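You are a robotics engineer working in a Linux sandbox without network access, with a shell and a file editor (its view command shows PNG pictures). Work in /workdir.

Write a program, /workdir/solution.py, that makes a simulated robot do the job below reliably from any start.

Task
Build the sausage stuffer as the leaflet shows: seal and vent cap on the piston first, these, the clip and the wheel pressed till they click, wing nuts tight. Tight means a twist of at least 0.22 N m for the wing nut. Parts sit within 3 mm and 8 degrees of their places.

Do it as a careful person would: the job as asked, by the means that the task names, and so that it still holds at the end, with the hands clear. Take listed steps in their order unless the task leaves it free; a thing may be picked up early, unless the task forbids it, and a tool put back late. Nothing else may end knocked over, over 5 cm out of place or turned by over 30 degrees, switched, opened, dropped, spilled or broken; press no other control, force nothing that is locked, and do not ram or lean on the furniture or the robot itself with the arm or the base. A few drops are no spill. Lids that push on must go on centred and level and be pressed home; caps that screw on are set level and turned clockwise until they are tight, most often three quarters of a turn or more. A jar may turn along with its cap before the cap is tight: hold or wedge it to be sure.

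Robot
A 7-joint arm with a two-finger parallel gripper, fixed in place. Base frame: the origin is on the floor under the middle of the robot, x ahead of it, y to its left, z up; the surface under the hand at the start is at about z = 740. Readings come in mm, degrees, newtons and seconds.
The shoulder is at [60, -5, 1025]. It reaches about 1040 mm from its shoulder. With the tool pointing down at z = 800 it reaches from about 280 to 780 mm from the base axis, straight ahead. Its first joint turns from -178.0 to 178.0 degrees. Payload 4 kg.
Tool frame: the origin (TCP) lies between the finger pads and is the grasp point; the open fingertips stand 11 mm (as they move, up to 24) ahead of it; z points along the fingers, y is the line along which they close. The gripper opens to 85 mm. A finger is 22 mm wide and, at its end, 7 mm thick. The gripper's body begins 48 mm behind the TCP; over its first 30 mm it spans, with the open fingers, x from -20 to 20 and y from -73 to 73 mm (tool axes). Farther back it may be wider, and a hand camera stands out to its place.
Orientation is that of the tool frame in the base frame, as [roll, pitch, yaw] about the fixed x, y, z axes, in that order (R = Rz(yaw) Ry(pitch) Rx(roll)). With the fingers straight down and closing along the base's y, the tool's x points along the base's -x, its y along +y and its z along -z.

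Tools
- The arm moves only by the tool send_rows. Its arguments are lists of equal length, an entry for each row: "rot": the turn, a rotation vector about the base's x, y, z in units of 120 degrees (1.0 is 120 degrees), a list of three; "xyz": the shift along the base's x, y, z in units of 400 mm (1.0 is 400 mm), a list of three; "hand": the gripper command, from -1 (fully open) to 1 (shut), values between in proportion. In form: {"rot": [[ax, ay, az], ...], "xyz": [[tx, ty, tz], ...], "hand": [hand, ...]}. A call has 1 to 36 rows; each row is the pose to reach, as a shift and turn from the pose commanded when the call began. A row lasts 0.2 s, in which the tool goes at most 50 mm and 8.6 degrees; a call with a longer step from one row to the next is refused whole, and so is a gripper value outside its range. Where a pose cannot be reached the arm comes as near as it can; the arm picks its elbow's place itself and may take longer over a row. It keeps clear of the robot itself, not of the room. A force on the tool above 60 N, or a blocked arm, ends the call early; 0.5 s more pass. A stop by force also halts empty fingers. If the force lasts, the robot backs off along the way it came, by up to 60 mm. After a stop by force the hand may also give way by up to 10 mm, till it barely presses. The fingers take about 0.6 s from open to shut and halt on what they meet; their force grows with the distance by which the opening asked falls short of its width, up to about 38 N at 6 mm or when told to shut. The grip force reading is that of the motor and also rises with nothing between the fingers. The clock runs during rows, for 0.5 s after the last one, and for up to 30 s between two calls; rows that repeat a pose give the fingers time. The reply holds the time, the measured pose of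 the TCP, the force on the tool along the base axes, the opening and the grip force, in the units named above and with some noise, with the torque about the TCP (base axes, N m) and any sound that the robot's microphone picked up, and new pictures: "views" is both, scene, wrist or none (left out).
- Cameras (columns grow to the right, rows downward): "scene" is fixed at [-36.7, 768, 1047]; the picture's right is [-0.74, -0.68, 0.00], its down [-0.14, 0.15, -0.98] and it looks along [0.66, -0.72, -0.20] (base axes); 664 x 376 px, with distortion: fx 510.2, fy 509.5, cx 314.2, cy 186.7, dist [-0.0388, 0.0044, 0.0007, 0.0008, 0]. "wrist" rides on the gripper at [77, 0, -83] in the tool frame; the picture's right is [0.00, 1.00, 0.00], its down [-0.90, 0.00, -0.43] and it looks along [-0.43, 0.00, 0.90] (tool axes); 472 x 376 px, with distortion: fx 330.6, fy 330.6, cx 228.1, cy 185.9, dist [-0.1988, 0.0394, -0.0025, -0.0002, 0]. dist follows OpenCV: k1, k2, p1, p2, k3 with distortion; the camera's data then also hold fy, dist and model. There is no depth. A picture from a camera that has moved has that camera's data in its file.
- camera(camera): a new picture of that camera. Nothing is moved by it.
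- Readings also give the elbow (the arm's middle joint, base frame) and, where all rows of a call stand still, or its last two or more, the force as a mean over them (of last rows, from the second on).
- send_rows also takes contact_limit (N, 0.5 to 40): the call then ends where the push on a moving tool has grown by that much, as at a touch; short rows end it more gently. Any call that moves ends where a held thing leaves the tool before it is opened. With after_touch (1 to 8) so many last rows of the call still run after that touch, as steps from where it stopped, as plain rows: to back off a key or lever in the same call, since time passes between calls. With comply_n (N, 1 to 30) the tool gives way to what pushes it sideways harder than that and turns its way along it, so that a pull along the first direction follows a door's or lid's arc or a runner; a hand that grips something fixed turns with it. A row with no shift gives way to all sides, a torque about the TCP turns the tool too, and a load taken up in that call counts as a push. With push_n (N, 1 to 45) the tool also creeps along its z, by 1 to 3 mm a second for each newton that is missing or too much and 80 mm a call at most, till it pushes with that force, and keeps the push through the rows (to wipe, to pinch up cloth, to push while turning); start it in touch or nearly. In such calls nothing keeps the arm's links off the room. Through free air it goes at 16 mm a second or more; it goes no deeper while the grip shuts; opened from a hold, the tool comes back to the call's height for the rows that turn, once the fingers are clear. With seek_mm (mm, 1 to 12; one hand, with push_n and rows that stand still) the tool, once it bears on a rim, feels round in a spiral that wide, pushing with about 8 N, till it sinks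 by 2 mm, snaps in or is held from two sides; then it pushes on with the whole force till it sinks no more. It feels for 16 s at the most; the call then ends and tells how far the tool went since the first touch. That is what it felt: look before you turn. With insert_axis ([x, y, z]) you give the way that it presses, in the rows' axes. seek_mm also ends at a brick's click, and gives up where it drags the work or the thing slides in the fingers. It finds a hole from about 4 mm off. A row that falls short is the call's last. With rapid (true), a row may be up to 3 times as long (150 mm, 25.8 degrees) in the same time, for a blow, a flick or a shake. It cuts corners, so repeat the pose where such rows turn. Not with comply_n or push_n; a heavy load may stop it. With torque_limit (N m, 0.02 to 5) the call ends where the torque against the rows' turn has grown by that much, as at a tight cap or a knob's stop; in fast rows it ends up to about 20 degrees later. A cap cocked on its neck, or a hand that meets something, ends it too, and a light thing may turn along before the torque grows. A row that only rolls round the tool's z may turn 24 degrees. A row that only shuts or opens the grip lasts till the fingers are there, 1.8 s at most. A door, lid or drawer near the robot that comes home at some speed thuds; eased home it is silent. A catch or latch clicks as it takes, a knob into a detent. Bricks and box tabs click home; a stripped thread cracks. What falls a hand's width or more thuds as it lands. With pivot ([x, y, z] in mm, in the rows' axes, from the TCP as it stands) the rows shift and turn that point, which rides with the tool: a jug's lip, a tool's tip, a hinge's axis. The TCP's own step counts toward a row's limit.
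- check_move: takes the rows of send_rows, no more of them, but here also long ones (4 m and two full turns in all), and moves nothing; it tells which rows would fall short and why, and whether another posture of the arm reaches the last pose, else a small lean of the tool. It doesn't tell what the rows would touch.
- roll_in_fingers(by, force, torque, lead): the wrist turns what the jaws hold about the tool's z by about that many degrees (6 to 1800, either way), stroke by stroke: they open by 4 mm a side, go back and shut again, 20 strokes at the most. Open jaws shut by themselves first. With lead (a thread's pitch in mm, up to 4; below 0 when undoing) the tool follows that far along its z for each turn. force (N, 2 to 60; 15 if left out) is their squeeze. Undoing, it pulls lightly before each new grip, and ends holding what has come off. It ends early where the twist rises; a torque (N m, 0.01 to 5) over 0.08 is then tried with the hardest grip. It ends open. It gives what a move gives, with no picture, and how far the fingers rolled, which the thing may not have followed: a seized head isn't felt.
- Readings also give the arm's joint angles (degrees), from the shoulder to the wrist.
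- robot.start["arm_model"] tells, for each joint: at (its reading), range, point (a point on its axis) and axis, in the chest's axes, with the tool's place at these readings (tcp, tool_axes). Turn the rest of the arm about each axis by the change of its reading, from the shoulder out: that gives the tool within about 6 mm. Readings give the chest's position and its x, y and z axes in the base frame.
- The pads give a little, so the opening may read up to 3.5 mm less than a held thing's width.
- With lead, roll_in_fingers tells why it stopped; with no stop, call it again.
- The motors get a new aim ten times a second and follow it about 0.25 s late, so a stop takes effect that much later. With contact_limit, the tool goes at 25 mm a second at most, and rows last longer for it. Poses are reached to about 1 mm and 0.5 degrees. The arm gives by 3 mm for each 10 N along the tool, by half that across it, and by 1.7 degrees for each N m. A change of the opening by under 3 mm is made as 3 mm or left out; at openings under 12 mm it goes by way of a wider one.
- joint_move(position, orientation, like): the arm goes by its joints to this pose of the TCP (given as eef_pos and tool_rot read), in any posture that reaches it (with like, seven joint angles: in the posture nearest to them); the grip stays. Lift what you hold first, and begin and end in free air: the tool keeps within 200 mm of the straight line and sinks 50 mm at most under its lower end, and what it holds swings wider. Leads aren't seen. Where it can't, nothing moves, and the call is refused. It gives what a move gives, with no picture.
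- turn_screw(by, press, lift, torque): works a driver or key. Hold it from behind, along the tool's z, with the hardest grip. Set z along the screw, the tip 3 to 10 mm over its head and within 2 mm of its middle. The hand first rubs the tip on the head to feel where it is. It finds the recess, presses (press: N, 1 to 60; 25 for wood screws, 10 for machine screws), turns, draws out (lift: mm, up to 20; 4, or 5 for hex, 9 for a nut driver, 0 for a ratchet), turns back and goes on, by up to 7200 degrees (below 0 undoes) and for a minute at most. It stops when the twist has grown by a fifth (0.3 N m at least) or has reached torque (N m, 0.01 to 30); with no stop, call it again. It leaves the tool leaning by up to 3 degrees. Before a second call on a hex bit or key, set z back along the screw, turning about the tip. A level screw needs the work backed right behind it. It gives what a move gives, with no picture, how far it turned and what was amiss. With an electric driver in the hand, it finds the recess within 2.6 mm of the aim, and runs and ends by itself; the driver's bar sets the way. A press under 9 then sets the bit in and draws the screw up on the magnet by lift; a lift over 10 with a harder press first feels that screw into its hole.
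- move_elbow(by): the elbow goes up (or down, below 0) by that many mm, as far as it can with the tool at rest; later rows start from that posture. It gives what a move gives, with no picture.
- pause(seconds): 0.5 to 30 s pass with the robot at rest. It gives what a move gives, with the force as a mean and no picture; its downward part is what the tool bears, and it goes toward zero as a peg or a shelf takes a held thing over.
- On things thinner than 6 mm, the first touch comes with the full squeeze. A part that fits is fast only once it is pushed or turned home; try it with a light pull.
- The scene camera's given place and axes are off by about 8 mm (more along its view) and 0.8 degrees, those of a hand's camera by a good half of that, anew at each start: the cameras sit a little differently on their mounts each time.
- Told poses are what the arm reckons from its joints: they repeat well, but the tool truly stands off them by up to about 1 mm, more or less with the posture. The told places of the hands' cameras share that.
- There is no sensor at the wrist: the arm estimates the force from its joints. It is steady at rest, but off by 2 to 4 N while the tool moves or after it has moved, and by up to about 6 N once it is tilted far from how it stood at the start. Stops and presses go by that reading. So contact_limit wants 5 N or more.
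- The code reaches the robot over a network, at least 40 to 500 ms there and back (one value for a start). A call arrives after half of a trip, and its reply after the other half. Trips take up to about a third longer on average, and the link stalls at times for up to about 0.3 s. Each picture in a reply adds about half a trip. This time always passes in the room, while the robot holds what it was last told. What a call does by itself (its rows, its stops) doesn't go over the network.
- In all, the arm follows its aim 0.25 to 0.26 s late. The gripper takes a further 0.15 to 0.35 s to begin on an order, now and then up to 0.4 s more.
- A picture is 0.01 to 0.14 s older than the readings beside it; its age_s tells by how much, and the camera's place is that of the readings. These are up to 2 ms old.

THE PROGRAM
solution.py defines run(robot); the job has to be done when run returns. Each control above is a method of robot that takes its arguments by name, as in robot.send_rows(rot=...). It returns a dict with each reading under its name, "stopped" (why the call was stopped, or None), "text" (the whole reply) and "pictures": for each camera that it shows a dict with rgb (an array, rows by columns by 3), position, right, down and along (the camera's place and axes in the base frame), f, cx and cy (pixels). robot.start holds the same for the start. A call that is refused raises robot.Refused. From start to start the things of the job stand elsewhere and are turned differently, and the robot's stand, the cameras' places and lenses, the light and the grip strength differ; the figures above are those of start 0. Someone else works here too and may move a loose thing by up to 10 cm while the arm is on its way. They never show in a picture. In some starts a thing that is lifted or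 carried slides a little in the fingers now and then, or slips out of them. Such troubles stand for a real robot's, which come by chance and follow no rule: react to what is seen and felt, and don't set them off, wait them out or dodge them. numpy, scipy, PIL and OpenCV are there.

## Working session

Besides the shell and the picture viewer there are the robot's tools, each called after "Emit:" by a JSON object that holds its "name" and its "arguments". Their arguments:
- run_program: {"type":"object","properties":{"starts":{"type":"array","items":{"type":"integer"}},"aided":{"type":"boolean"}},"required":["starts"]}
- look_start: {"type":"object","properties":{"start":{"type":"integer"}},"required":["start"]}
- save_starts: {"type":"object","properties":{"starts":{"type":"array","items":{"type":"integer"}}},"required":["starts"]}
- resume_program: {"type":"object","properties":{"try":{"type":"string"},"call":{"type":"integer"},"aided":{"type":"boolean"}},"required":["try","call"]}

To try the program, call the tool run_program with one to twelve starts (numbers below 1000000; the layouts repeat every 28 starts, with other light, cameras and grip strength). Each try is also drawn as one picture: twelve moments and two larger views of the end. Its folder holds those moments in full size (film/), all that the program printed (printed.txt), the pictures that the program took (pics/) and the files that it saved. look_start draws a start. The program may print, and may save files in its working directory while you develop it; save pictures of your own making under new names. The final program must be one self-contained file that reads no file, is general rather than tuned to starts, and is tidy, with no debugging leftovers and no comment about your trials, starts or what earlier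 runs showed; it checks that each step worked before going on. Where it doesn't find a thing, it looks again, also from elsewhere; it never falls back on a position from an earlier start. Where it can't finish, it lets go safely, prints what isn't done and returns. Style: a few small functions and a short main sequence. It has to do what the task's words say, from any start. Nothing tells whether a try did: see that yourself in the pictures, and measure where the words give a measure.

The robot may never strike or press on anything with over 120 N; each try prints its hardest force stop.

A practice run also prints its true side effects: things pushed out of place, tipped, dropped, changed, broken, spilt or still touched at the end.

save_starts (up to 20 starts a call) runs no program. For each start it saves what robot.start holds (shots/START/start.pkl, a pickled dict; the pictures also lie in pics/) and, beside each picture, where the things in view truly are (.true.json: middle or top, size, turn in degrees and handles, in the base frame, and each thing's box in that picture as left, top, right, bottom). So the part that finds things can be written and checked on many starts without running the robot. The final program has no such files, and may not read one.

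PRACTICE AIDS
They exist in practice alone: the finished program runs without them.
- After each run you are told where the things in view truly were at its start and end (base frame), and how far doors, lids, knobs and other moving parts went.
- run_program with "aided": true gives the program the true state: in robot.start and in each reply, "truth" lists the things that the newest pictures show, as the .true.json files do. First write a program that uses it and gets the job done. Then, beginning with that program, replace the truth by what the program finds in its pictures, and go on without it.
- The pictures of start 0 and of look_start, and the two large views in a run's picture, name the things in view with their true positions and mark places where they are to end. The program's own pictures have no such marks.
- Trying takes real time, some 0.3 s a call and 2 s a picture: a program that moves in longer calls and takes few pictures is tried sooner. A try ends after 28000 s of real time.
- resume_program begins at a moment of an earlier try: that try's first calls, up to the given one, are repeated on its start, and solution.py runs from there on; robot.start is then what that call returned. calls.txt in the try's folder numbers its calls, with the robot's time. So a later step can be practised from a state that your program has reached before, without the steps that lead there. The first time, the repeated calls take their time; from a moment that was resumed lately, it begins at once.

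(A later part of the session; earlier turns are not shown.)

```bash
cd /workdir; cat src/f_plan.py src/g_scene.py
```

```text
# ---------------------------------------------------------------- room to move

BLOCKED = 100                            # the cost of each loose part that is in the way
SLACK = 16                               # how much wider than a part the fingers come down on it


def cells(points):
    return tuple(np.clip((points[:, :2] - CORNER).round().astype(int), 0, np.subtract(CELLS, 1)).T)


def overhead(top):
    """The height at which a part is carried over a thing with that top; over tall things, it has more room to sag."""
    return top + 20 + (top - TABLE) / 10


class Room:
    """Height maps of the table with things on it, one with a tight margin and one with a wide one."""

    def __init__(self, clutter, things, movable):
        heights, owners = clutter.copy(), np.uint8(clutter > TABLE) * 255
        for part, (mesh, pose) in things.items():
            points = put(pose, mesh.surface(1.5))
            np.maximum.at(heights, cells(points), np.float32(points[:, 2]))
            owners[cells(points)] = KIT.index(part) if part in movable else 255
        margin = cv2.getStructuringElement(cv2.MORPH_ELLIPSE, (7, 7))
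        self.tight, self.owners = cv2.dilate(heights, margin), cv2.dilate(owners, margin)
        self.wide, self.known = cv2.dilate(heights, np.ones((25, 25))), {}

    def hits(self, points):
        """The movable parts that lie at or above the points; None stands for anything else."""
        owners = self.owners[cells(points)][points[:, 2] < self.tight[cells(points)]]
        return [KIT[k] if 0 < k < len(KIT) else None for k in np.unique(owners)]

    def cost(self, pose, opening, load=None):
        """How awkward it is to bring the hand straight down to the pose; infinite if it cannot be done."""
        key = opening, (pose.round(2) + 0).tobytes()
            self.known[key] = np.inf
            if (worst := strain(pose, cruising(pose, load))) < 1:
                points = reach_of(pose, opening)
                if None not in (hits := self.hits(points)):
                    near = (points[:, 2] < self.wide[cells(points)] + 8).sum()
                    self.known[key] = worst ** 6 + np.sqrt(near) / 30 + BLOCKED * len(hits)

    def gripping(self, part, pose, grips, slack=SLACK):
        """The cost of each grip on the part at that pose."""
        return np.array([self.cost(pose @ grip.pose, grip.width + slack, put(inv(grip.pose), part.mesh.bounds))
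                         + grip.cost + 3 * abs(pose[2] @ grip.pose[:, 1]) for grip in grips])

    def seating(self, part, host):
        """The cost of each way round (rows) and grip (columns) of seating the part on its host at that pose."""
        costs = np.array([self.gripping(part, up(host, part.short) @ seat, part.grips, 10) for seat in seats(part)])
        return costs + (self.tamping(part, host).min() if part.short else 0)

    def tamping(self, part, host):
        return self.gripping(part, up(host, 4) @ part.seat, part.tamps, 0)

    def turning(self, fall, pose):
        return self.gripping(fall.part, pose, fall.turns).min()

    def skim(self, corners, start, turn, points):
        """Poses, a row apart, that lead from the start by way of the corners, making that turn
        and keeping the points, which ride with the tool, just above all things."""
        marks = np.r_[0, np.cumsum(norm(np.diff(corners, axis=0), axis=1))]
        shares = np.linspace(0, 1, int(max(marks[-1] / 20, norm(turn) / 5)) + 2)
        shifts = np.transpose([np.interp(shares * marks[-1], marks, axis) for axis in (corners - corners[0]).T])
        poses = [moved(start, np.r_[shift, 0, turn * share]) for shift, share in zip(shifts, shares)]
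        lifts = [(overhead(self.wide[cells(at)]) - at[:, 2]).max() for at in (put(pose, points) for pose in poses)]
        apart = abs(np.subtract.outer(*[np.arange(len(poses))] * 2))
        return [up(*pair) for pair in zip(poses, (lifts - 25 * (apart - 1).clip(0)).max(1))]

    def routes(self, start, goal, fingers, load):
        """Ways to carry the load (points in the tool frame) to the goal; first those that keep low and off the table's edge."""
        step, inland = change(start, goal), cv2.distanceTransform(np.uint8(self.wide >= TABLE), cv2.DIST_L2, 5)
        corners = start[:2, 3] + np.outer((0, 0.5, 1), step[:2])
        aside = np.outer((0, 1, 0), spin(heading(*step))[:2, 1])
        turns = [step[3:]] + [step[3:] * (1 - 360 / norm(step[3:]))] * bool(norm(step[3:]) > 45)

        def risk(poses):
            loads = (put(pose, load) for pose in poses)
            return sum(at[:, 2].min() - TABLE + 40 + 3 * max(0, 60 - inland[cells(at)].min()) for at in loads)
        return sorted((self.skim(corners + aside * detour, start, turn, np.vstack([fingers, load]))
                       for turn in turns for detour in range(-280, 281, 70)), key=risk)

    def spots(self, part, rest, near, shunned):
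        """Free places for the part in that rest, the best first: near one point and away from another."""
        points = plane(0)[::8, ::8].reshape(-1, 3)
        clearance = cv2.distanceTransform(np.uint8(self.tight == TABLE), cv2.DIST_L2, 5)[cells(points)]
        slack = np.minimum(clearance, norm(points - shunned, axis=1) - 110)
        slack -= norm(put(rest, part.mesh.corners)[:, :2], axis=1).max()
        merit = np.minimum(slack, 45) - abs(norm((points - SHOULDER)[:, :2], axis=1) - 530) / 5 - norm(points - near, axis=1) / 15
        merit[slack < 8] = -np.inf
        while np.isfinite(merit.max()):
            yield (point := points[merit.argmax()])
            merit[norm(points - point, axis=1) < 45] = -np.inf


def reach_of(pose, opening):
    """Points all over the hand at that pose."""
    return put(pose, gripper(round(min(opening, OPEN))).surface(6))


def seats(part):
    return [part.seat @ spin(way) for way in part.ways]


def cheapest(options, costs, complaint):
    if not np.isfinite(costs).any():
        raise Trouble(complaint)
    return options[np.argmin(costs)]


def viewpoint(room, target, distance, yaw, tilt):
    """A pose from which the hand camera faces the target, as near to the wish as there is room for."""
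    wishes = product(range(-135, 181, 45), range(-75, 76, 25), range(-50, 51, 10), (0, 40, 90, 200))
    for roll, turn, lean, back in sorted(wishes, key=lambda wish: norm(np.divide(wish, (130, 25, 8, 50)))):
        view = frame(target) @ hand(heading(*target - SHOULDER) + yaw + turn, tilt + lean)
        pose = view @ twist(np.r_[0, 0, 0, LENS_AXIS * roll]) @ frame(-LENS - LENS_AXIS * (distance + back))
        if room.cost(up(pose, -15), OPEN) < 1 and strain(pose, pose) < 1:
            return pose
    raise Trouble('there is no room to look')


def within_reach(stand):
    """The stand's pose, drawn toward the robot until the hand can work straight down on it."""
    offsets = (put(stand, [(0, 0, 0), (62, 0, 0), (-62, 0, 0)]) - SHOULDER) * (1, 1, 0)
    excess = (norm(offsets, axis=1) - (635, 665, 665)).max()
    return frame(-offsets[0] / norm(offsets[0]) * (excess + 5)) @ stand if excess > 0 else stand


# ---------------------------------------------------------------- keeping track of the parts

FAN = [(460, -15), (460, 10), (460, 35), (460, 58), (700, 50), (700, 33), (700, 16), (700, -1), (700, -18)]
STAND_VIEWS = [(290, 90, 20), (290, 0, 0), (250, 0, 55), (250, -60, 45), (290, -90, 20)]
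SEEN = 0.35                              # the least match at which a part counts as seen
VIVID = SEAL, CAP, CLIP, WHEEL           # the parts whose colour sets them off from what they sit on


class Scene:
    """What the hand camera has shown of the table."""

    def __init__(self, arm):
        self.arm, self.mount, self.table = arm, np.eye(4), None
        self.clutter = np.full(CELLS, TABLE, np.float32)
        self.poses, self.fitted = {}, ()                     # of the loose parts; the parts that sit on their hosts
        self.upset, self.blanks = set(), []                  # the parts that may have fallen over; places visited in vain

    def mesh(self, part):
        return joined(part, self.fitted)

    def things(self, *left_out):
        return {part: (self.mesh(part), pose) for part, pose in self.poses.items() if part not in left_out}

    def room(self, *left_out, fixed=()):
        return Room(self.clutter, self.things(*left_out), set(KIT) - {STAND, *fixed})

    def middle(self, part):
        return np.minimum(put(self.poses[part], part.mesh.bounds.mean(0)), (np.inf, np.inf, TABLE + 25))

    def fall(self, part):
        """How the part has fallen over, if it has."""
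        ways = rests(part)
        return max(ways, key=lambda fall: ways[fall][2, :3] @ self.poses[part][2, :3])

    def ready(self, part):
        """Tells whether the part lies flat on the table in its usual rest."""
        return norm(self.poses[part][2] - up(part.rest, TABLE)[2]) < 0.1

    def hemmed(self, part, stand):
        """Tells whether the hand could not get at the part once the stuffer, at that pose, is built up to it."""
        room = Room(self.clutter, {STAND: (joined(STAND, tuple(KIT[1:KIT.index(part)])), stand)}, ())
        return np.isinf(room.gripping(part, self.poses[part], [*part.grips, *part.spares]).min())

    def shoot(self):
        shot = Shot(self.arm.picture(), self.arm.pose, self.arm.gap)
        shot.camera = shot.camera @ self.mount
        return shot

    def look(self, target, distance, yaw, tilt):
        self.arm.rise()
        self.arm.grip(OPEN)
        self.arm.travel(viewpoint(self.room(), target, distance, yaw, tilt))
        return self.shoot()

    def sweep(self, offset):
        """Pictures from high above, all over the table."""
        self.arm.rise()
        self.arm.grip(OPEN)
        shots = []
        for radius, angle in FAN:
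            below = frame((*SHOULDER[:2], TABLE), (0, 0, angle + offset)) @ frame((radius, 0, 0))
            self.arm.travel(below @ hand(0, 25) @ frame(-LENS - LENS_AXIS * 430))
            shots.append(self.shoot())
        return shots

    def adjust(self, shots):
        """Corrects the camera's place, in these and all later pictures, by what they show of the stand."""
        self.poses[STAND], error, match = calibrate(self.poses[STAND], shots)
        if match < 0.4:
            raise Trouble('the stand is not seen clearly')
        self.mount = self.mount @ error
        for shot in shots:
            shot.camera = shot.camera @ error

    def begin(self, attempt):
        """Finds the stand, sets the camera right by it, and finds the other parts."""
        shots = self.sweep(4 * attempt)
        self.table, self.poses = table_colour(shots), {}
        self.poses[STAND] = max((calibrate(pose, shots) for pose, _ in spot(STAND, STAND.rest, shots, [], self.table)),
                                key=lambda found: found[2])[0]
        self.adjust(shots)
        self.survey(shots)
        self.clutter = chart(shots, self.things().values(), self.table)
        self.adjust(shots + [self.look(put(self.poses[STAND], (0, -10, 60)), *view) for view in STAND_VIEWS])

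    def survey(self, shots):
        """Finds the loose parts anew."""
        self.poses = {STAND: self.poses[STAND]}
        for part in BARREL, PISTON, CROSSHEAD, SEAL, WHEEL, NOZZLE, CLIP, CAP, *NUTS:
            if part not in self.fitted:
                self.locate(part, shots, self.poses[STAND][:3, 3], 520)

    def rivals(self, part):
        """The things within whose outlines the part is not sought. If it has fallen, only those of a like colour."""
        if part not in self.upset:
            return list(self.things(part).values())
        like = GREYS if part.colour in GREYS else [part.colour]
        above_plate = Mesh(*self.mesh(STAND).solids[1:]), self.poses[STAND]
        return [thing for other, thing in self.things(part).items() if other.colour in like] + [above_plate] * (like is GREYS)

    def guesses(self, part, shots, middle, radius):
        """Poses in which the part may lie, with how well the colours bear them out."""
        for rest in [rest for fall, rest in rests(part).items() if not fall or part in self.upset and fall is not FLIP]:
            for pose, fill in spot(part, rest, shots, self.rivals(part), self.table, middle, radius):
                if fill > (0.25 if part in self.upset else 0.4) and 0 <= self.clutter[cells(pose[None, :2, 3])] - TABLE < 150:
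                    yield pose, fill
        if part in self.poses.keys() - (self.upset - {STAND}):
            yield self.poses[part], 0.6 if part is STAND else 0.45

    def locate(self, part, shots, middle, radius, sides=()):
        """Searches pictures from above for the part, around the middle; tells whether it is there."""
        mesh, others, upset, found = self.mesh(part), self.things(part).values(), part in self.upset - {STAND}, []
        masks = {shot: np.where(shot.cover([shot.fingers, *self.rivals(part)]), 0.5, shot.coloured(part.colour, self.table))
                 for shot in (*shots, *sides) if upset}
        axis = mesh.bounds.mean(0) + np.outer((-0.5, 0.5), (0, 0, np.ptp(mesh.bounds, axis=0).max()))
        for start, fill in self.guesses(part, shots, middle, radius):
            (pose, match), doubt = align(mesh, start, [*shots, *sides], others), 0
            if upset:
                askew, rival = tumble(mesh, start, masks, others)
                if norm(put(askew, axis) - put(pose, axis), axis=1).max() < 3.5:
                    match = max(match, rival)
                elif rival - 0.1 > match:
                    pose, match, doubt = up(askew, 1.5), rival, 0.1
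            if match > (0.5 if part is SEAL and sides else SEEN) and fill + match > (0.8 if upset else 0.9):
                doubt += sum(norm((put(pose, axis.mean(0)) - blank)[:2]) < 40 for blank in self.blanks) / 3
                found.append((match + fill / (5 if upset else 1) - doubt, pose))
        if found:
            self.poses[part] = max(found, key=lambda entry: entry[0])[1]
        return bool(found)

    def refine(self, part, shots, spread=SLIDING):
        pose, match = align(self.mesh(part), self.poses[part], shots, self.things(part).values(), spread)
        if match < SEEN:
            raise Trouble(f'the {part.name} is not where it was')
        self.poses[part] = pose

    def aim(self, part, shot):
        """Corrects the pose of the part's host by a close picture, paying no heed to what towers over the seat."""
        host, top = part.host, part.seat[2, 3] + part.hovers[0] + 20
        mesh = joined(host, tuple(other for other in self.fitted if put(other.seat, other.mesh.bounds)[:, 2].max() < top))
        pose, match = align(mesh, self.poses[host], [shot], self.things(host).values(), (3, 3, 0, 0, 0, 3 if host.marks else 0.5))
        if match < 0.25:
            raise Trouble(f'the {host.name} is not where it was')
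        self.poses[host] = pose

    def glimpse(self, part):
        """Close pictures of the part, if it is still at or near its last known place; more if it may have fallen."""
        for distance in (400 if part is STAND else 230, 400) * (part in self.poses):
            shot = self.look(middle := self.middle(part), distance, 0, 30)
            if not self.locate(part, [shot], middle, 130):
                continue
            if part not in self.upset - {STAND}:
                return [shot]
            sides = [self.look(self.middle(part), 220, *view) for view in ((-60, 55), (60, 55), (0, -5))]
            if self.locate(part, [shot], middle, 130, sides):
                return [shot, *sides]

    def find(self, part):
        """Takes a close look at the part, searching the table for it if need be."""
        if not (shots := self.glimpse(part)):
            self.upset.add(part)
            self.survey(views := self.sweep(np.random.uniform(-8, 8)))
            if not (shots := self.glimpse(part)):
                self.blanks += [self.middle(part)] if part in self.poses else []
                raise Trouble(f'the {part.name} is nowhere to be seen')
            self.clutter = chart(views, self.things().values(), self.table)
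        if part is SEAL:
            self.poses[part] = max(ends(part, self.poses[part]), key=lambda pose: pose[2, 2])
        if part is BARREL and part in self.upset:
            self.upend(shots)
        if self.ready(part) and (part.marks or part is CAP):
            self.face(part, shots[0])

    def register(self, part, shots):
        """Shifts the pictures' cameras so that all of them agree on where the part is."""
        for shot in shots:
            pose, _ = align(self.mesh(part), self.poses[part], [shot], self.things(part).values(), (4, 4, 0, 0, 0, 0))
            shot.camera = self.poses[part] @ inv(pose) @ shot.camera
        return shots

    def upend(self, shots):
        """Tells the barrel's ends apart and, if it stands on one, finds its outlet."""
        pose, other = ends(BARREL, self.poses[BARREL])
        if np.median([pallor(other, shot) - pallor(pose, shot) for shot in shots]) > 0.18 * pose[2, 2]:
            self.poses[BARREL] = pose = other
        if abs(pose[2, 2]) > 0.7:
            self.poses[BARREL] = orient(BARREL, pose, self.register(BARREL, shots), self.things(BARREL).values())

    def face(self, part, shot):
        """Finds out, from two more pictures, which way a round part or the cap faces."""
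        middle = put(self.poses[part], (0, 0, 8))
        if part is CAP:
            yaw = (heading(*self.poses[part][:, 2]) - heading(*middle - SHOULDER) + 90) % 180 - 90
            shots = self.register(part, [shot] + [self.look(middle, 170, yaw, tilt) for tilt in (-15, 65)])
            self.poses[part] = max(ends(part, self.poses[part]), key=lambda pose: hollow(pose, shots))
        else:
            shots = self.register(part, [shot] + [self.look(middle, 250, 0, tilt) for tilt in (-10, 60)])
            self.poses[part] = orient(part, self.poses[part], shots, self.things(part).values())
        self.refine(part, shots, (2, 2, 0, 0, 0, 3))

    def unfit(self, part):
        self.fitted = tuple(other for other in self.fitted if other is not part)

    def confirm(self, part, seat):
        """Tells whether the part is seen on that seat: from where the hand is, or else from elsewhere."""
        self.unfit(part)
        loose = dict(self.poses)
        self.poses[part] = pose = up(self.poses[part.host], part.short) @ seat
        for view in (None, (230, 0, 40), (230, 50, 15)):
            shot = self.look(put(pose, part.mesh.corners.mean(0)), *view) if view else self.shoot()
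            others = self.things(part).values()
            found, match = align(self.mesh(part), pose, [shot], others, (1, 1, 5, 1, 1, 5))
            fill = shot.fill(shot.coloured(part.colour, self.table), part.mesh, found, others)
            if match > (0.3 if part in (CAP, CLIP, WHEEL) else 0.48) and (fill > 0.4 or part not in VIVID):
                self.fitted += (part,)
                del self.poses[part]
                return True
        self.poses = loose
        self.upset.add(part)
```

```bash
cd /workdir; cat src/h_fitter.py src/i_main.py; cat dev/bench.py; cat dev/log.py
```

```text
# ---------------------------------------------------------------- handling the parts

NUDGES = [(0, 0), (0, 0), (0.7, 0), (-0.7, 0), (0, 0.7), (0, -0.7), (1.5, 0), (-1.5, 0), (0, 1.5), (0, -1.5)]
TIGHT = 0.45                             # N m: what the task asks for, and a margin for the noise of the reading


class Fitter:
    """Carries the parts to their seats and fastens them."""

    def __init__(self, robot):
        self.arm = Arm(robot)
        self.scene = Scene(self.arm)
        self.part = self.held = self.origin = None           # the part in hand, its pose there, and where it was taken
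        self.width = 0                                       # of what the fingers were last shut on
        self.seats, self.clicks = {}, 0                      # the seats that parts were brought to; the clicks of earlier parts
        self.nudges = {part: cycle(NUDGES) for part in KIT}

    def take(self, part, grip):
        """Shuts the fingers on the part, and returns its pose in the tool frame."""
        arm, scene = self.arm, self.scene
        arm.rise()
        arm.grip(grip.width + SLACK)
        arm.travel(up(scene.poses[part] @ grip.pose, 50))
        scene.refine(part, [scene.shoot()], (20, 20, 0, 0, 0, 1 if part.marks else 10))
        goal = scene.poses[part] @ grip.pose
        arm.move(up(goal, 12), contact_limit=12)
        arm.settle(goal, contact_limit=10)
        self.width = grip.width
        arm.grip(grip.width - grip.play - 8)
        if not (grip.soft or -3.5 - grip.play < arm.gap - grip.width < 3.5):
            raise Trouble(f'the fingers missed the {part.name}')
        return twist(change(frame(), inv(arm.pose) @ goal) * (1, 0, 1, 0, 1, 0)) @ inv(grip.pose)

    def pick(self, part, grip):
        self.held = self.take(part, grip)
        self.part, self.origin = part, self.scene.poses[part]
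        self.arm.load, self.arm.soft = put(self.held, part.mesh.bounds), grip.soft

    def sight(self):
        """Checks whether the part has slid in the fingers, and returns the picture."""
        shot, mesh = self.scene.shoot(), self.scene.mesh(self.part)
        pose, match = align(mesh, shot.tool @ self.held, [shot], [], SLIPPING, shot.tool)
        points, pixels, _ = shot.edges(mesh, shot.tool @ self.held, [])
        slid = norm(shot.pixels(points, pose) - pixels, axis=1).mean() > 2.5
        if match < (0.45 if slid else 0.25):
            raise Trouble(f'the {self.part.name} has shifted in the fingers')
        self.held = moved(self.held, change(self.held, inv(shot.tool) @ pose) * (slid, 1, slid, slid, slid, slid))
        if self.part is BARREL:
            self.held = self.held @ inv(pose) @ orient(BARREL, pose, [shot], [], (0, *np.arange(-10, 10.1, 0.5)), least=3)
        self.scene.poses[self.part] = shot.tool @ self.held
        return shot

    def carry(self, goal, drop):
        """Takes the held part to the goal, from which it is to go down by the drop: low, so that it cannot fall far."""
        arm, load = self.arm, put(self.held, self.scene.mesh(self.part).surface(6))
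        for way in self.scene.room(self.part).routes(arm.pose, goal, gripper(round(arm.gap)).surface(6), load):
            if arm.reaches([*way[::len(way) // 33 + 1], way[-1], goal, up(goal, -drop)]):
                arm.follow(way)
                return arm.shift(change(arm.pose, goal), contact_limit=10)
        arm.travel(goal)

    def release(self):
        self.part = self.arm.load = None
        self.arm.grip(self.width + 10)
        self.arm.move(up(self.arm.pose, 50))

    def set_down(self, pose):
        self.carry(up(pose @ inv(self.held), 14), 14)
        self.arm.lower(17)
        self.arm.shift((0, 0, 0.7, 0, 0, 0))
        self.scene.poses[self.part] = pose
        self.release()

    def recover(self):
        """Puts back what the hand holds, or notes where it fell, and gets clear."""
        if self.arm.load is not None:
            part = self.part
            self.set_down(self.origin)
            self.seats.pop(part, None)
        elif self.part:
            self.arm.grip(self.width + 10)
            self.scene.poses[self.part] = frame((*self.arm.pose[:2, 3], TABLE)) @ self.part.rest
            self.scene.upset.add(self.part)
            self.part = None
        else:
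            self.arm.grip(self.arm.gap + 10)
        self.arm.rise()

    def shelve(self, part, use=None, waiting=()):
        """Moves the part to a free place, lying so that use(room, pose) is low; or else what keeps the hand from it."""
        room, rest, grips = self.scene.room(part, fixed=waiting), part.rest, [*part.grips, *part.spares]
        if fall := self.scene.fall(part):
            twin = min((self.scene.poses[part] @ spin(angle) for angle in fall.twins), key=partial(room.turning, fall))
            if room.turning(fall, twin) < BLOCKED:
                self.scene.poses[part], rest, grips, use = twin, fall.onto, fall.turns, lambda room, pose: 0
            else:
                rest, grips, use = fall.rest, fall.holds, lambda room, pose: room.turning(fall, pose)
        if np.isinf(room.gripping(part, self.scene.poses[part], grips)).all():
            grips = [*grips, *pinches(part, self.scene.poses[part])]
        costs = room.gripping(part, self.scene.poses[part], grips)
        if costs.min() >= BLOCKED:
            grip = cheapest(grips, costs, f'the {part.name} cannot be gripped')
            return self.clear(room.hits(reach_of(self.scene.poses[part] @ grip.pose, grip.width + SLACK)), *waiting, part)
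        grips, costs = zip(*((grip, cost) for grip, cost in zip(grips, costs) if cost < BLOCKED))
        use = use or (lambda room, pose: room.gripping(part, pose, part.grips).min())
        options, site = [], put(within_reach(self.scene.poses[STAND]), (0, -25, 0))
        for point in islice(room.spots(part, rest, self.scene.middle(part), site), 10):
            for pose in (frame(point, (0, 0, yaw)) @ rest for yaw in ROUND):
                if (later := use(room, pose)) < BLOCKED:
                    totals = 2 * later + room.gripping(part, pose, grips) + costs
                    options += [(totals.min(), pose, grips[totals.argmin()])] * bool(totals.min() < BLOCKED)
            if any(option[0] < 5 for option in options):
                break
        _, pose, grip = cheapest(options, [option[0] for option in options], f'there is no place for the {part.name}')
        self.pick(part, grip)
        self.set_down(pose)

    def clear(self, blockers, *waiting):
        """Moves the first of these parts out of the way."""
        self.scene.find(blockers[0])
        self.shelve(blockers[0], waiting=waiting)

    def right(self, part):
        """Finds the part and, if it has fallen over or onto something, puts it right."""
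        for _ in range(7):
            self.scene.find(part)
            if part is SEAL and norm((self.scene.middle(SEAL) - self.scene.poses[PISTON][:3, 3])[:2]) < 30:
                self.shift_seal(ROUND, 0)
                self.seats[SEAL] = SEAL.seat
                raise Trouble('it hung askew on the piston')
            if self.scene.ready(part):
                return
            self.shelve(part)
        raise Trouble(f'the {part.name} keeps lying the wrong way')

    def draw_stand(self, attempt):
        """Slides the stand toward the robot if the hand cannot work straight down on it, and makes room around it."""
        scene = self.scene
        if attempt:
            scene.find(STAND)
        for _ in range(10):
            start, room = scene.poses[STAND], scene.room(STAND)
            step = change(start, end := within_reach(start))
            if hemmed := [part for part in scene.things(STAND) if scene.hemmed(part, end)]:
                self.clear(hemmed)
                continue
            if norm(step) < 1:
                return
            costs = scene.room().gripping(STAND, start, STAND.grips) + room.gripping(STAND, end, STAND.grips)
            grip = cheapest(STAND.grips, costs, 'the stand cannot be gripped')
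            body = np.vstack([STAND.mesh.surface(3), reach_of(grip.pose, grip.width + SLACK)])
            swept = np.vstack([put(moved(start, step * share), body) for share in np.linspace(0, 1 + 10 / norm(step), 8)])
            if blockers := [part for part in room.hits(swept) if part]:
                self.clear(blockers)
                continue
            self.take(STAND, grip)
            self.arm.move(moved(self.arm.pose, step), pace=5)
            self.release()
            scene.poses[STAND] = end
            scene.find(STAND)
        raise Trouble('there is still no room to work')

    def fetch(self, part):
        """Picks the part up with a grip that can seat it, making room first if need be; returns its seat."""
        scene, host = self.scene, part.host
        for _ in range(7):
            if host is not STAND:
                self.right(host)
            self.right(part)
            room = scene.room(part, fixed=[host])
            seating = room.seating(part, scene.poses[host])
            costs = seating + room.gripping(part, scene.poses[part], part.grips)
            if costs.min() < BLOCKED:
                way, grip = np.unravel_index(costs.argmin(), costs.shape)
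                self.pick(part, part.grips[grip])
                return seats(part)[way]
            if seating.min() < BLOCKED:
                self.shelve(part, lambda room, pose: (seating + room.gripping(part, pose, part.grips)).min())
            elif host is not STAND:
                self.shelve(host, lambda room, pose: room.seating(SEAL, pose).min() + room.seating(CAP, pose).min())
            else:
                seat, grip = cheapest(list(product(seats(part), part.grips)), seating.ravel(), 'its seat is out of reach')
                self.clear(room.hits(reach_of(up(scene.poses[host], part.short) @ seat @ grip.pose, grip.width + 10)))
        raise Trouble('there is no room to take it')

    def insert(self, part, seat):
        """Lines the held part up over its seat and lowers it in; returns the force reading in free air."""
        arm, scene = self.arm, self.scene

        def goal(height, nudge=(0, 0)):
            return scene.poses[part.host] @ frame((*nudge, height)) @ seat @ inv(self.held)
        self.carry(goal(part.hovers[0]), part.hovers[0] - part.short)
        self.seats[part] = seat
        for attempt, nudge in zip(range(8), self.nudges[part]):
            for height in part.hovers[-1 if attempt else 0:]:
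                arm.move(goal(height), contact_limit=12)
                scene.aim(part, self.sight())
            arm.settle(goal(height, nudge), self.held[:3, 3])
            free = arm.force
            arm.lower(height - part.short + 5)
            arm.bear(8 if part.feels else 3, free)
            if part.feels and change(goal(0), arm.pose)[2] > part.jam:
                arm.feel()
            if change(goal(0), arm.pose)[2] < part.jam:
                return free
            arm.move(up(arm.pose, 8))
        raise Trouble('it does not go in')

    def fit(self, part):
        """Brings the part to its seat and lets go of it there."""
        arm = self.arm
        self.seats.pop(part, None)
        free = self.insert(part, self.fetch(part))
        arm.load = None
        if part.push and not self.clicked():
            arm.bear(part.push, free)
        if part.short:
            arm.move(up(arm.pose, 1.5))
        else:
            arm.bear(1, free)
        self.release()

    def clicked(self):
        return self.arm.clicks > self.clicks

    def tamp(self, part):
        """Presses on the seated part with the fingertips until it clicks."""
        arm, scene, host = self.arm, self.scene, part.host
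        press = cheapest(part.tamps, scene.room(fixed=KIT).tamping(part, scene.poses[host]), 'there is no room to press it')

        def goal(height):
            return up(scene.poses[host] @ part.seat @ press.pose, height)
        arm.rise()
        arm.grip(press.width)
        arm.travel(goal(35))
        scene.aim(part, scene.shoot())
        arm.settle(goal(9))
        free = arm.force
        arm.lower(13)
        arm.bear(34, free)
        arm.move(goal(35))

    def shift_seal(self, yaws, aside):
        """Takes the seal, which lies round the piston's rod, by its outside and lets it drop that far off the middle."""
        arm, scene, around = self.arm, self.scene, grips(70.6, (0, 0, 1.5), 8, yaws, (60, *range(35, 95, 5)))
        costs = scene.room(SEAL, fixed=KIT).gripping(SEAL, up(scene.poses[SEAL], 4), around)
        if np.isinf(costs).all():
            self.shelve(PISTON)
            raise Trouble('there was no room to take it')
        self.take(SEAL, around[costs.argmin()])
        step = scene.poses[PISTON][:3, 3] - scene.middle(SEAL) - aside * arm.pose[:3, 2]
        there = frame(step * (1, 1, 0)) @ arm.pose
        for pose in up(arm.pose, 23), up(there, 23), up(there, 12):
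            arm.move(pose, pace=5)
        self.release()

    def flip_seal(self):
        """Takes the loose seal off the piston and turns it over. Its sides look alike, but only one of them clicks."""
        scene = self.scene
        scene.find(PISTON)
        scene.unfit(SEAL)
        scene.poses[SEAL] = scene.poses[PISTON] @ SEAL.seat
        self.shift_seal((*range(-30, 31, 15), *range(120, 241, 15)), 25)         # clear of the piston's vent
        del self.seats[SEAL]
        for _ in range(4):
            scene.find(SEAL)
            if scene.ready(SEAL):
                scene.poses[SEAL] = ends(SEAL, scene.poses[SEAL])[1]
                return self.shelve(SEAL)
            self.shelve(SEAL, lambda room, pose: room.turning(FLIP, ends(SEAL, pose)[1]), [PISTON])

    def tighten(self, nut):
        """Turns the nut down its stud, half a turn at a stroke, until it is tight."""
        arm, scene, grip = self.arm, self.scene, nut.grips[0]
        arm.grip(46)
        arm.travel(up(scene.poses[STAND] @ self.seats[nut] @ grip.pose, 40))
        scene.aim(nut, scene.shoot())
        hold, snug = up(scene.poses[STAND] @ self.seats[nut] @ grip.pose, 1), False
        arm.move(hold)
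        for _ in range(24):
            arm.turn(-180 * ((160 - arm.angles[6]) // 180), 20)
            arm.move(hold @ spin(heading(*(inv(hold) @ arm.pose)[:, 0])))
            free = arm.torque
            arm.grip(grip.width - 8)
            if arm.gap < grip.width - 4:
                raise Trouble('the fingers missed it')
            if snug and arm.wring(free + TIGHT):
                arm.grip(46)
                return arm.move(up(arm.pose, 50))
            snug = arm.turn(min(180, arm.angles[6] + 160), 8, torque_limit=TIGHT)
            hold[:2, 3] = (hold[:2, 3] + arm.pose[:2, 3]) / 2        # the stud is midway between a stroke's ends
            arm.grip(46)
        raise Trouble('it does not get tight')

    def mount(self, part, attempt):
        """Seats the part, unless it already sits there, and fastens it."""
        if attempt:
            self.right(part.host)
        else:
            self.clicks = self.arm.clicks
        if not (part in self.seats and self.scene.confirm(part, self.seats[part])):
            self.fit(part)
            if not self.scene.confirm(part, self.seats[part]):
                raise Trouble('it is not on its seat')
        if part.tamps and not self.clicked():
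            self.tamp(part)
            if not self.clicked():
                if part is SEAL and part in self.scene.upset:
                    self.flip_seal()
                raise Trouble('it has not clicked')
        if part in NUTS:
            self.tighten(part)


# ---------------------------------------------------------------- the job

def persist(fitter, name, step):
    """Tries a step a few times, getting clear after each failure; tells whether it worked."""
    for attempt in range(12):
        try:
            if attempt:
                fitter.recover()
            step(attempt)
            return True
        except Exception as trouble:
            print(f'Trying to {name}: {trouble}.')
    return False


def run(robot):
    fitter = Fitter(robot)
    steps = [(f'fit the {part.name}', partial(fitter.mount, part)) for part in KIT[1:]]
    steps.insert(2, ('bring the stand within reach', fitter.draw_stand))
    steps.insert(0, ('find the parts', fitter.scene.begin))
    while steps and persist(fitter, *steps[0]):
        del steps[0]
    persist(fitter, 'get clear', lambda attempt: fitter.recover())
    print('Not done: ' + ', '.join(name for name, _ in steps) + '.' if steps else 'The sausage stuffer is built.')
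# fallen parts: cases from the logged runs
from meta import *
import lib
def cases(runs):
    out=[]
    for run in runs:
        M=metas(run); seen={}
        for i,m in enumerate(M):
            for k in m['upset']:
                part=KIT[k]
                if k in m['fitted'] or m['part']==k or part is STAND or m['gap']<80: continue
                ts=[t for t in m['truth'] if t['name']==TRUE_NAME[part.name] and 735<t['centre'][2]<850]
                if part in NUTS:
                    o=NUTS[1-NUTS.index(part)]; ko=KIT.index(o)
                    if ko in m['poses']: ts=[t for t in ts if norm(m['poses'][ko][:2,3]-t['centre'][:2])>20]
                    if len(ts)!=1: continue
                if not ts: continue
                t=ts[0]; s=shot_of(run,m); c=np.array(t['centre']); u=s.pixels(c)
                tilt=np.degrees(np.arccos(-s.camera[2,2]))
                if abs(u[0]-228)>150 or not 50<u[1]<250 or tilt>42: continue
                key=(k,tuple(np.round(c/6)),round(t['tilt']/10))
                if seen.get(key,0)>=2: continue
                seen[key]=seen.get(key,0)+1; out.append((run,i,k,t))
    return out
def scene(run,m):
    sc=Scene(None); sc.table=m['table']; sc.poses={KIT[k]:T for k,T in m['poses'].items()}; sc.fitted=tuple(KIT[k] for k in m['fitted']); sc.upset={KIT[k] for k in m['upset']}
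    return sc
def judge(part,pose,t):
    e=norm(put(pose,part.mesh.bounds.mean(0))-t['centre']); tilt=np.degrees(np.arccos(np.clip(pose[2,2],-1,1))); d=abs(tilt-t['tilt'])
    if part in (SEAL,BARREL,CAP): d=min(d,abs(180-tilt-t['tilt']))
    if part is PISTON and e>8: e=min(e,norm(put(pose,(0,0,82))-t['centre']))
    return e,d
if __name__=='__main__':
    runs=sorted(os.path.basename(os.path.dirname(f)) for f in glob.glob('/workdir/runs/04[0-9]*/meta.pkl')+glob.glob('/workdir/runs/039*/meta.pkl'))
    C=cases(runs); pickle.dump(C,open('/workdir/tmp/cases.pkl','wb'))
    from collections import Counter
    print(len(C),sorted(Counter((KIT[k].name,int(round(t['tilt']/10)*10)) for _,_,k,t in C).items()))


# ======== logging add-on
LOG=open('log.txt','w'); CTX=dict(depth=0,arm=None,fitter=None,n=0,truth=None,meta=[],loud=False,locating=0)
def log(*a):
    print('%4d %6.0f'%(CTX['n'],CTX['arm'].reply['t'] if CTX['arm'] else 0),' '*CTX['depth']+' '.join(map(str,a)),file=LOG,flush=True)
def brief(a):
    if isinstance(a,Part): return a.name+(str(NUTS.index(a)) if a in NUTS else '')
    if isinstance(a,np.ndarray) and a.shape==(4,4): return fmt(a)
    if isinstance(a,Grip): return 'grip(%.0f)'%a.width
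    if isinstance(a,(int,float,bool,np.floating,np.bool_)): return '%.4g'%a
    if isinstance(a,np.ndarray) and a.size<7: return vec(a)
    return ''
def trace(cls,name,loud=False,result=False):
    f=getattr(cls,name)
    def g(self,*a,**k):
        if cls is Fitter: CTX['fitter']=self
        log(name,*map(brief,a)); CTX['depth']+=1; was=CTX['loud']; CTX['loud']=loud or was; t=time.process_time()
        try:
            r=f(self,*a,**k)
            if result: log('->',brief(r))
            return r
        except Trouble as e:
            if not getattr(e,'told',0): log('TROUBLE',e,'gap',CTX['arm'].gap); e.told=1
            raise
        finally: CTX['depth']-=1; CTX['loud']=was
    setattr(cls,name,g)
for n in 'right take pick set_down recover shelve clear draw_stand fetch insert fit tamp tighten mount release flip_seal shift_seal'.split(): trace(Fitter,n)
for n in 'begin sweep find upend'.split(): trace(Scene,n)
trace(Scene,'confirm',result=True)
trace(Arm,'bear',True); trace(Arm,'lower',True); trace(Arm,'turn',True); trace(Arm,'wring',True); trace(Arm,'feel',True)
_note=Arm.note
def note(self,o):
    CTX['arm']=self
    try: return _note(self,o)
    finally:
        if CTX['loud'] or o['stopped'] or o.get('heard'): log('.',fmt(self.pose),'F',vec(self.force),'Tz %.2f'%o['ft_torque'][2],'gap',o['finger_gap'],o.get('heard',''),(o['stopped'] or '')[:50],o['text'].split('first touch')[-1][:30].replace('\n',' ') if CTX.get('text') else '')
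Arm.note=note
class Enough(BaseException): pass
class Counted:
    def __init__(self,robot): self.r=robot; self.start=robot.start; self.Refused=robot.Refused
    def __getattr__(self,name):
        def f(**k):
            CTX['n']+=1
            if CTX['n']>LIMIT: raise Enough
            try: o=getattr(self.r,name)(**k)
            except self.Refused as e: log('REFUSED',name,e,k if name=='joint_move' else '',vec(CTX['arm'].angles)); raise
            if name=='camera': CTX['truth']=o.get('truth')
            return o
        return f
def versus(part,pose):
    if not part: return ''
    c=[t for t in CTX['truth'] or [] if t['name']==TRUE_NAME[part.name]]
    if not c: return ''
    b=part.mesh.bounds.mean(0); m=put(pose,b); t=min(c,key=lambda t:norm(m-t['centre']))
    return 'est-true %s yaw %.0f/%.0f tilt %s'%(vec(m-t['centre']),heading(*pose[:,0]),t['yaw'],t['tilt'])
def owner(mesh):
    sc=CTX['fitter'].scene if CTX['fitter'] else None
    return next((p for p in KIT if p.mesh.solids[0] is mesh.solids[0]),None)
_align=align
def align(mesh,pose,shots,others,*a,**k):
    new,m=_align(mesh,pose,shots,others,*a,**k); p=owner(mesh); CTX['last']=new
    if not CTX['locating']:
        log('align',brief(p),'d',vec(change(pose,new)),'m %.2f'%m,fmt(new),versus(p,new))
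        snap(shots,mesh,new,others,p)
    else: CTX['cands'].append('%.2f+%.2f'%(CTX['fill'],m))
    return new,m
_tumble=tumble
def tumble(*a):
    r=_tumble(*a); CTX['cands'][-1]+='/%.2f'%r[1]; return r
def snap(shots,mesh,new,others,p):
    sc=CTX['fitter'].scene
    if len(shots)<5: cv2.imwrite('v%04d_%s.jpg'%(CTX['n'],brief(p).replace(' ','')),np.hstack([overlay(s,[(mesh,new)],others) for s in shots]),[cv2.IMWRITE_JPEG_QUALITY,88])
_spot=spot
def spot(*a):
    for pose,fill in _spot(*a):
        if fill<=.4 and CTX['locating']: CTX['cands'].append('%.2f'%fill)
        yield pose,fill
_guesses=Scene.guesses
def guesses(*a):
    for pose,fill in _guesses(*a):
        CTX['fill']=fill
        yield pose,fill
Scene.guesses=guesses
_locate=Scene.locate
def locate(self,part,shots,*a):
    sides=a[2] if len(a)>2 else []
    CTX['locating']=1; CTX['cands']=[]; old=self.poses.get(part)
    r=_locate(self,part,shots,*a); CTX['locating']=0
    log('locate',brief(part),' '.join(CTX['cands']),*([fmt(self.poses[part]),versus(part,self.poses[part]) if len(shots)==1 else ''] if r else ['NOT FOUND']))
    if r: snap([*shots,*sides],self.mesh(part),self.poses[part],self.things(part).values(),part)
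    return r
Scene.locate=locate
_carry=Fitter.carry; _reaches=Arm.reaches
def reaches(self,poses):
    r=_reaches(self,poses); CTX['checks']+=1; CTX['way']=poses if r else None; return r
Arm.reaches=reaches
def carry(self,goal,drop):
    CTX['checks']=0; a=self.arm; p0,q0=a.pose,a.angles; load=put(self.held,self.scene.mesh(self.part).surface(6)); name=brief(self.part)
    try: _carry(self,goal,drop)
    finally:
        w=CTX.get('way')
        log('CARRY',name,'checks',CTX['checks'],'from',fmt(p0),'to',fmt(goal),'q',vec(q0,0),vec(a.angles,0),'elbow',a.reply['elbow'][2],
            'h '+vec([put(p,load)[:,2].min()-TABLE for p in w[::2]],0) if w else 'HIGH')
Fitter.carry=carry
_sight=Fitter.sight
def sight(self):
    old=self.held; s=_sight(self); p,u,_=s.edges(self.scene.mesh(self.part),s.tool@old,[])
    log('SIGHT',brief(self.part),'px %.1f'%norm(s.pixels(p,CTX['last'])-u,axis=1).mean(),'old',versus(self.part,s.tool@old),'fit',versus(self.part,s.tool@self.held)); return s
Fitter.sight=sight
_insert=Fitter.insert
def insert(self,part,seat):
    r=_insert(self,part,seat); log('IN',brief(part),vec(change(self.scene.poses[part.host]@seat@inv(self.held),self.arm.pose))); return r
Fitter.insert=insert
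_feel=Arm.feel
def feel(self):
    CTX['text']=1
    try: return _feel(self)
    finally: CTX['text']=0
Arm.feel=feel
_take=Fitter.take
def take(self,part,grip):
    r=_take(self,part,grip); log('TOOK gap',self.arm.gap,'of',grip.width,fmt(self.arm.pose),vec(change(inv(grip.pose),r))); return r
Fitter.take=take
_hollow=hollow
def hollow(pose,shots):
    r=_hollow(pose,shots); log('hollow %.2f'%r,fmt(pose)); return r
_cal=calibrate
def calibrate(pose,shots):
    r=_cal(pose,shots); log('calibrate',fmt(r[0]),vec(change(np.eye(4),r[1])),'m %.2f'%r[2]); return r
_shoot=Scene.shoot
def shoot(self):
    s=_shoot(self); f=CTX['fitter']
    CTX['meta'].append(dict(n=CTX['n'],pic={k:v for k,v in s.picture.items() if k!='rgb'},tool=s.tool,gap=self.arm.gap,mount=self.mount,table=self.table,truth=CTX['truth'],
        poses={KIT.index(p):T for p,T in self.poses.items()},upset=[KIT.index(p) for p in self.upset],fitted=[KIT.index(p) for p in self.fitted],held=f.held,part=KIT.index(f.part) if f.part else None))
    pickle.dump(CTX['meta'],open('meta.pkl','wb'))
    return s
Scene.shoot=shoot
_init=Fitter.__init__
def init(self,robot):
    CTX['fitter']=self; _init(self,robot)
    if STATE:
        sc=self.scene; S=pickle.loads(zlib.decompress(base64.b64decode(STATE))); CTX['n']=CTX['from']=S['n']
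        sc.mount,sc.table,sc.clutter=S['mount'],S['table'],np.float32(S['clutter']).repeat(2,0).repeat(2,1); sc.poses={KIT[k]:T for k,T in S['poses'].items()}
        sc.fitted=tuple(KIT[k] for k in S['fitted']); self.seats={KIT[k]:T for k,T in S['seats'].items()}; self.arm.opening=S['opening']; CTX['skip']=S['step']
Fitter.__init__=init
_persist=persist
def persist(fitter,name,step):
    sc=fitter.scene; CTX['step']=CTX.get('step',-1)+1
    if CTX['step']<CTX.get('skip',0): return True
    pickle.dump(dict(step=CTX['step'],n=CTX['n'],mount=sc.mount,table=sc.table,clutter=np.uint16(sc.clutter[::2,::2]),poses={KIT.index(p):T for p,T in sc.poses.items()},fitted=[KIT.index(p) for p in sc.fitted],
        seats={KIT.index(p):T for p,T in fitter.seats.items()},opening=fitter.arm.opening),open('state_%04d.pkl'%CTX['n'],'wb'))
    log('=====',name,'cpu %.0f'%time.process_time())
    return _persist(fitter,name,step)
import zlib,base64,warnings; warnings.filterwarnings('ignore',message='Gimbal')
LIMIT=2500; STATE=None; _run=run
def run(robot):
    try: _run(Counted(robot))
    except Enough: print('cut at the call limit')
    log('end cpu %.0f'%time.process_time())
```

```bash
cd /workdir; cat dev/meta.py; cat dev/dbg.py; ls runs | wc -l; ls runs/*/meta.pkl | wc -l; grep -n -i "barrel" runs/075_start153/log.txt | head -40
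```

```text
from lib import *
import glob,os
def metas(run):
    return pickle.load(open('/workdir/runs/%s/meta.pkl'%run,'rb'))
def shot_of(run,m):
    fs=sorted(glob.glob('/workdir/runs/%s/pics/*_wrist.json'%run)); 
    if run not in IDX: IDX[run]={tuple(json.load(open(f))['position']):f for f in fs}
    f=IDX[run][tuple(m['pic']['position'])].replace('.json','.png')
    s=Shot(dict(m['pic'],rgb=cv2.imread(f)[:,:,::-1].copy()),m['tool'],m['gap']); s.camera=s.camera@m['mount']; return s
IDX={}
def crop(s,point,half=30,scale=4,im=None):
    u=s.pixels(point).round().astype(int); im=s.picture['rgb'][:,:,::-1] if im is None else im
    c=np.pad(im,((half,half),(half,half),(0,0)))[u[1]:u[1]+2*half,u[0]:u[0]+2*half]
    return cv2.resize(c,None,fx=scale,fy=scale,interpolation=cv2.INTER_CUBIC)


# ======== development helpers
import pickle, time, json, sys
TRUE_NAME={'stand':'stuffer stand','piston':'stuffer piston','seal':'piston seal','vent cap':'vent cap','barrel':'stuffer barrel','nozzle':'stuffing nozzle','clip':'nozzle clip','crosshead':'stuffer crosshead','wing nut':'wing nut','wheel':'hand wheel'}
def true_poses(T):
    out={}
    for p in KIT:
        c=[t for t in T if t['name']==TRUE_NAME[p.name]]
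        if p in NUTS: c=sorted(c,key=lambda t:t['centre'][1])[NUTS.index(p):]
        if not c: continue
        t=c[0]; off={'stand':9,'barrel':5.5,'nozzle':33.7}.get(p.name,0)
        out[p]=frame((*t['centre'][:2],TABLE),(0,0,t['yaw']))@frame((0,off,0))@p.rest
    return out
def true_clutter(T):
    H=np.full(CELLS,TABLE,np.float32)
    for t in T:
        if t['name']=='stuffer stand':
            x,y=(np.array(t['centre'][:2])-CORNER).astype(int); H[x+150:x+300,y-215:y+215]=1005
        elif t['name'] not in TRUE_NAME.values() and t['name']!='leaflet':
            x,y=(np.array(t['centre'][:2])-CORNER).astype(int); r=int(max(t['size'][:2])/2); H[x-r:x+r,max(0,y-r):max(0,y+r)]=t['foot_top_z'][1]
    return H
def fmt(T): return '[%.1f %.1f %.1f | %.1f %.1f %.1f]'%(*T[:3,3],*Rotation.from_matrix(T[:3,:3]).as_euler('xyz',degrees=True))
def vec(v,n=1): return '('+' '.join('%.*f'%(n,x) for x in v)+')'
def overlay(shot,things,others=(),scale=2):
    im=(255*(shot.picture['rgb'][:,:,::-1]/255.)**.75).astype(np.uint8); im=cv2.resize(im,None,fx=scale,fy=scale,interpolation=cv2.INTER_CUBIC)
    things=list(things)
    for k,(m,T) in enumerate(things):
        for u in shot.edges(m,T,list(others))[1]: cv2.circle(im,tuple(np.round((u+.5)*scale-.5).astype(int)),0,(255,255,0),2 if scale>2 else 1)
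    return im
def tile(ims,cols,f='/workdir/tmp/a.png'):
    H=max(i.shape[0] for i in ims);W=max(i.shape[1] for i in ims)
    ims=[np.pad(i,((0,H-i.shape[0]+2),(0,W-i.shape[1]+2),(0,0))) for i in ims]
    while len(ims)%cols: ims.append(np.zeros_like(ims[0]))
    cv2.imwrite(f,np.vstack([np.hstack(ims[i:i+cols]) for i in range(0,len(ims),cols)]))
268
185
15:  29     47  locate barrel 0.77+0.65 0.77+0.63 0.77+0.59 0.77+0.61 0.77+0.61 0.77+0.60 0.77+0.48 0.77+0.47 0.77+0.47 0.77+0.60 0.77+0.58 0.77+0.61 0.49+0.53 0.44+0.52 [469.9 516.8 740.0 | 0.0 0.0 112.6] 
152: 288    583      locate barrel 0.67+0.64 0.67+0.63 0.67+0.59 0.67+0.59 0.67+0.60 0.67+0.60 0.67+0.52 0.67+0.49 0.67+0.48 0.67+0.57 0.67+0.59 0.67+0.61 0.47+0.26 [470.1 517.6 740.0 | 0.0 0.0 112.1] 
331: 675   1365 ===== fit the barrel cpu 120
332: 675   1365 mount barrel 0
333: 675   1365  fit barrel
334: 675   1365   fetch barrel
335: 675   1365    right barrel
336: 675   1365     find barrel
337: 678   1371      locate barrel 0.76+0.54 0.76+0.46 0.76+0.42 0.76+0.42 0.76+0.42 0.76+0.38 0.76+0.38 0.76+0.45 0.76+0.45 0.76+0.45 0.76+0.48 0.48+0.35 0.34 0.45+0.55 [470.2 516.6 740.0 | 0.0 0.0 113.0] est-true (0.2 -0.2 0.5) yaw 113/113 tilt 0
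338: 689   1395      align barrel d (0.0 0.0 0.0 0.0 0.0 0.0) m 0.54 [470.2 516.7 740.0 | 0.0 0.0 113.0] est-true (0.2 -0.2 0.5) yaw 113/113 tilt 0
339: 689   1395      align barrel d (0.3 0.5 0.0 0.0 0.0 0.0) m 0.63 [470.5 517.1 740.0 | 0.0 0.0 113.0] est-true (0.6 0.2 0.5) yaw 113/113 tilt 0
340: 689   1395      align barrel d (0.3 -0.0 0.0 0.0 0.0 0.0) m 0.51 [470.5 516.6 740.0 | 0.0 0.0 113.0] est-true (0.5 -0.2 0.5) yaw 113/113 tilt 0
341: 689   1395      align barrel d (0.0 0.0 0.0 0.0 0.0 0.1) m 0.56 [470.2 516.6 740.0 | 0.0 0.0 113.1] est-true (0.2 -0.2 0.5) yaw 113/113 tilt 0
342: 689   1395    shelve barrel 
343: 689   1395     pick barrel grip(78)
344: 689   1395      take barrel grip(78)
345: 695   1409       align barrel d (0.8 0.8 0.0 0.0 0.0 0.1) m 0.64 [471.0 517.4 740.0 | 0.0 0.0 113.2] est-true (1.0 0.6 0.5) yaw 113/113 tilt 0
348: 703   1426      CARRY barrel checks 1 from [471.3 517.3 842.7 | 179.7 -14.9 -6.9] to [486.0 524.3 856.7 | 180.0 -14.9 90.0] q (59 54 2 61 14 60 -71) (31 57 -35 62 23 57 30) elbow 1259.9 h (20 37 38 38 39 38 40 40 39 38 20 14)
352: 707   1434    right barrel
353: 707   1434     find barrel
354: 712   1441      locate barrel 0.77+0.50 0.77+0.50 0.77+0.38 0.77+0.35 0.77+0.34 0.77+0.34 0.77+0.42 0.77+0.40 0.77+0.44 0.77+0.51 0.77+0.48 0.77+0.52 0.45+0.45 0.37 0.45+0.55 [485.1 523.4 740.0 | 0.0 0.0 143.8] est-true (5.3 -1.2 0.5) yaw 144/-150 tilt 0
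355: 723   1465      align barrel d (-0.1 0.0 0.0 0.0 0.0 0.0) m 0.52 [485.0 523.5 740.0 | 0.0 0.0 143.8] est-true (5.2 -1.1 0.5) yaw 144/-150 tilt 0
356: 723   1465      align barrel d (0.9 0.6 0.0 0.0 0.0 0.0) m 0.67 [486.0 524.0 740.0 | 0.0 0.0 143.8] est-true (6.2 -0.6 0.5) yaw 144/-150 tilt 0
357: 723   1465      align barrel d (0.6 0.4 0.0 0.0 0.0 0.0) m 0.54 [485.7 523.9 740.0 | 0.0 0.0 143.8] est-true (5.9 -0.7 0.5) yaw 144/-150 tilt 0
358: 723   1465      align barrel d (0.0 0.0 0.0 0.0 0.0 -0.9) m 0.58 [485.1 523.5 740.0 | 0.0 0.0 -118.1] est-true (-2.7 -3.0 0.5) yaw -118/-150 tilt 0
359: 723   1465    pick barrel grip(78)
360: 723   1465     take barrel grip(78)
361: 729   1478      align barrel d (1.0 0.8 0.0 0.0 0.0 -0.0) m 0.53 [486.0 524.3 740.0 | 0.0 0.0 -118.1] est-true (-1.8 -2.2 0.5) yaw -118/-150 tilt 0
363: 733   1486   insert barrel [0.0 0.0 14.0 | 0.0 0.0 0.0]
364: 737   1498    CARRY barrel checks 1 from [486.3 524.0 843.6 | 180.0 -15.0 46.9] to [615.0 300.3 907.6 | 180.0 -15.0 78.3] q (51 50 0 70 1 46 -5) (15 45 -14 68 -2 58 54) elbow 1322.9 h (31 81 131 181 206 206 206 206 14)
365: 739   1499    align barrel d (-0.3 -1.4 -2.3 -0.1 -0.1 -0.5) m 0.66 [614.8 298.9 802.2 | 0.2 -0.3 -86.8] est-true (-0.9 -3.1 -2.3) yaw -87/-118 tilt 0
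366: 739   1499    SIGHT barrel px 2.0 old est-true (-0.5 -1.8 -0.0) yaw -86/-118 tilt 0 fit est-true (-0.5 -1.8 -0.0) yaw -86/-118 tilt 0
375: 754   1541    align barrel d (-0.4 -2.2 -1.9 -0.5 0.1 -0.9) m 0.65 [613.8 297.8 802.3 | -0.0 -0.3 -88.0] est-true (-0.7 -3.1 -2.2) yaw -88/-120 tilt 0
376: 754   1541    SIGHT barrel px 2.7 old est-true (-0.3 -1.5 -0.3) yaw -87/-120 tilt 0 fit est-true (-0.7 -3.1 -2.2) yaw -88/-120 tilt 0
383: 766   1563   IN barrel (0.9 -0.7 2.9 0.5 -0.0 -0.0)
389: 770   1569  confirm barrel [0.0 0.0 14.0 | 0.0 0.0 0.0]
390: 771   1569   align barrel d (0.5 0.8 5.4 -0.1 0.9 -5.9) m 0.58 [614.8 299.7 759.4 | -0.9 -0.1 -92.9] est-true (-2.7 0.1 1.9) yaw -93/-119 tilt 4
```

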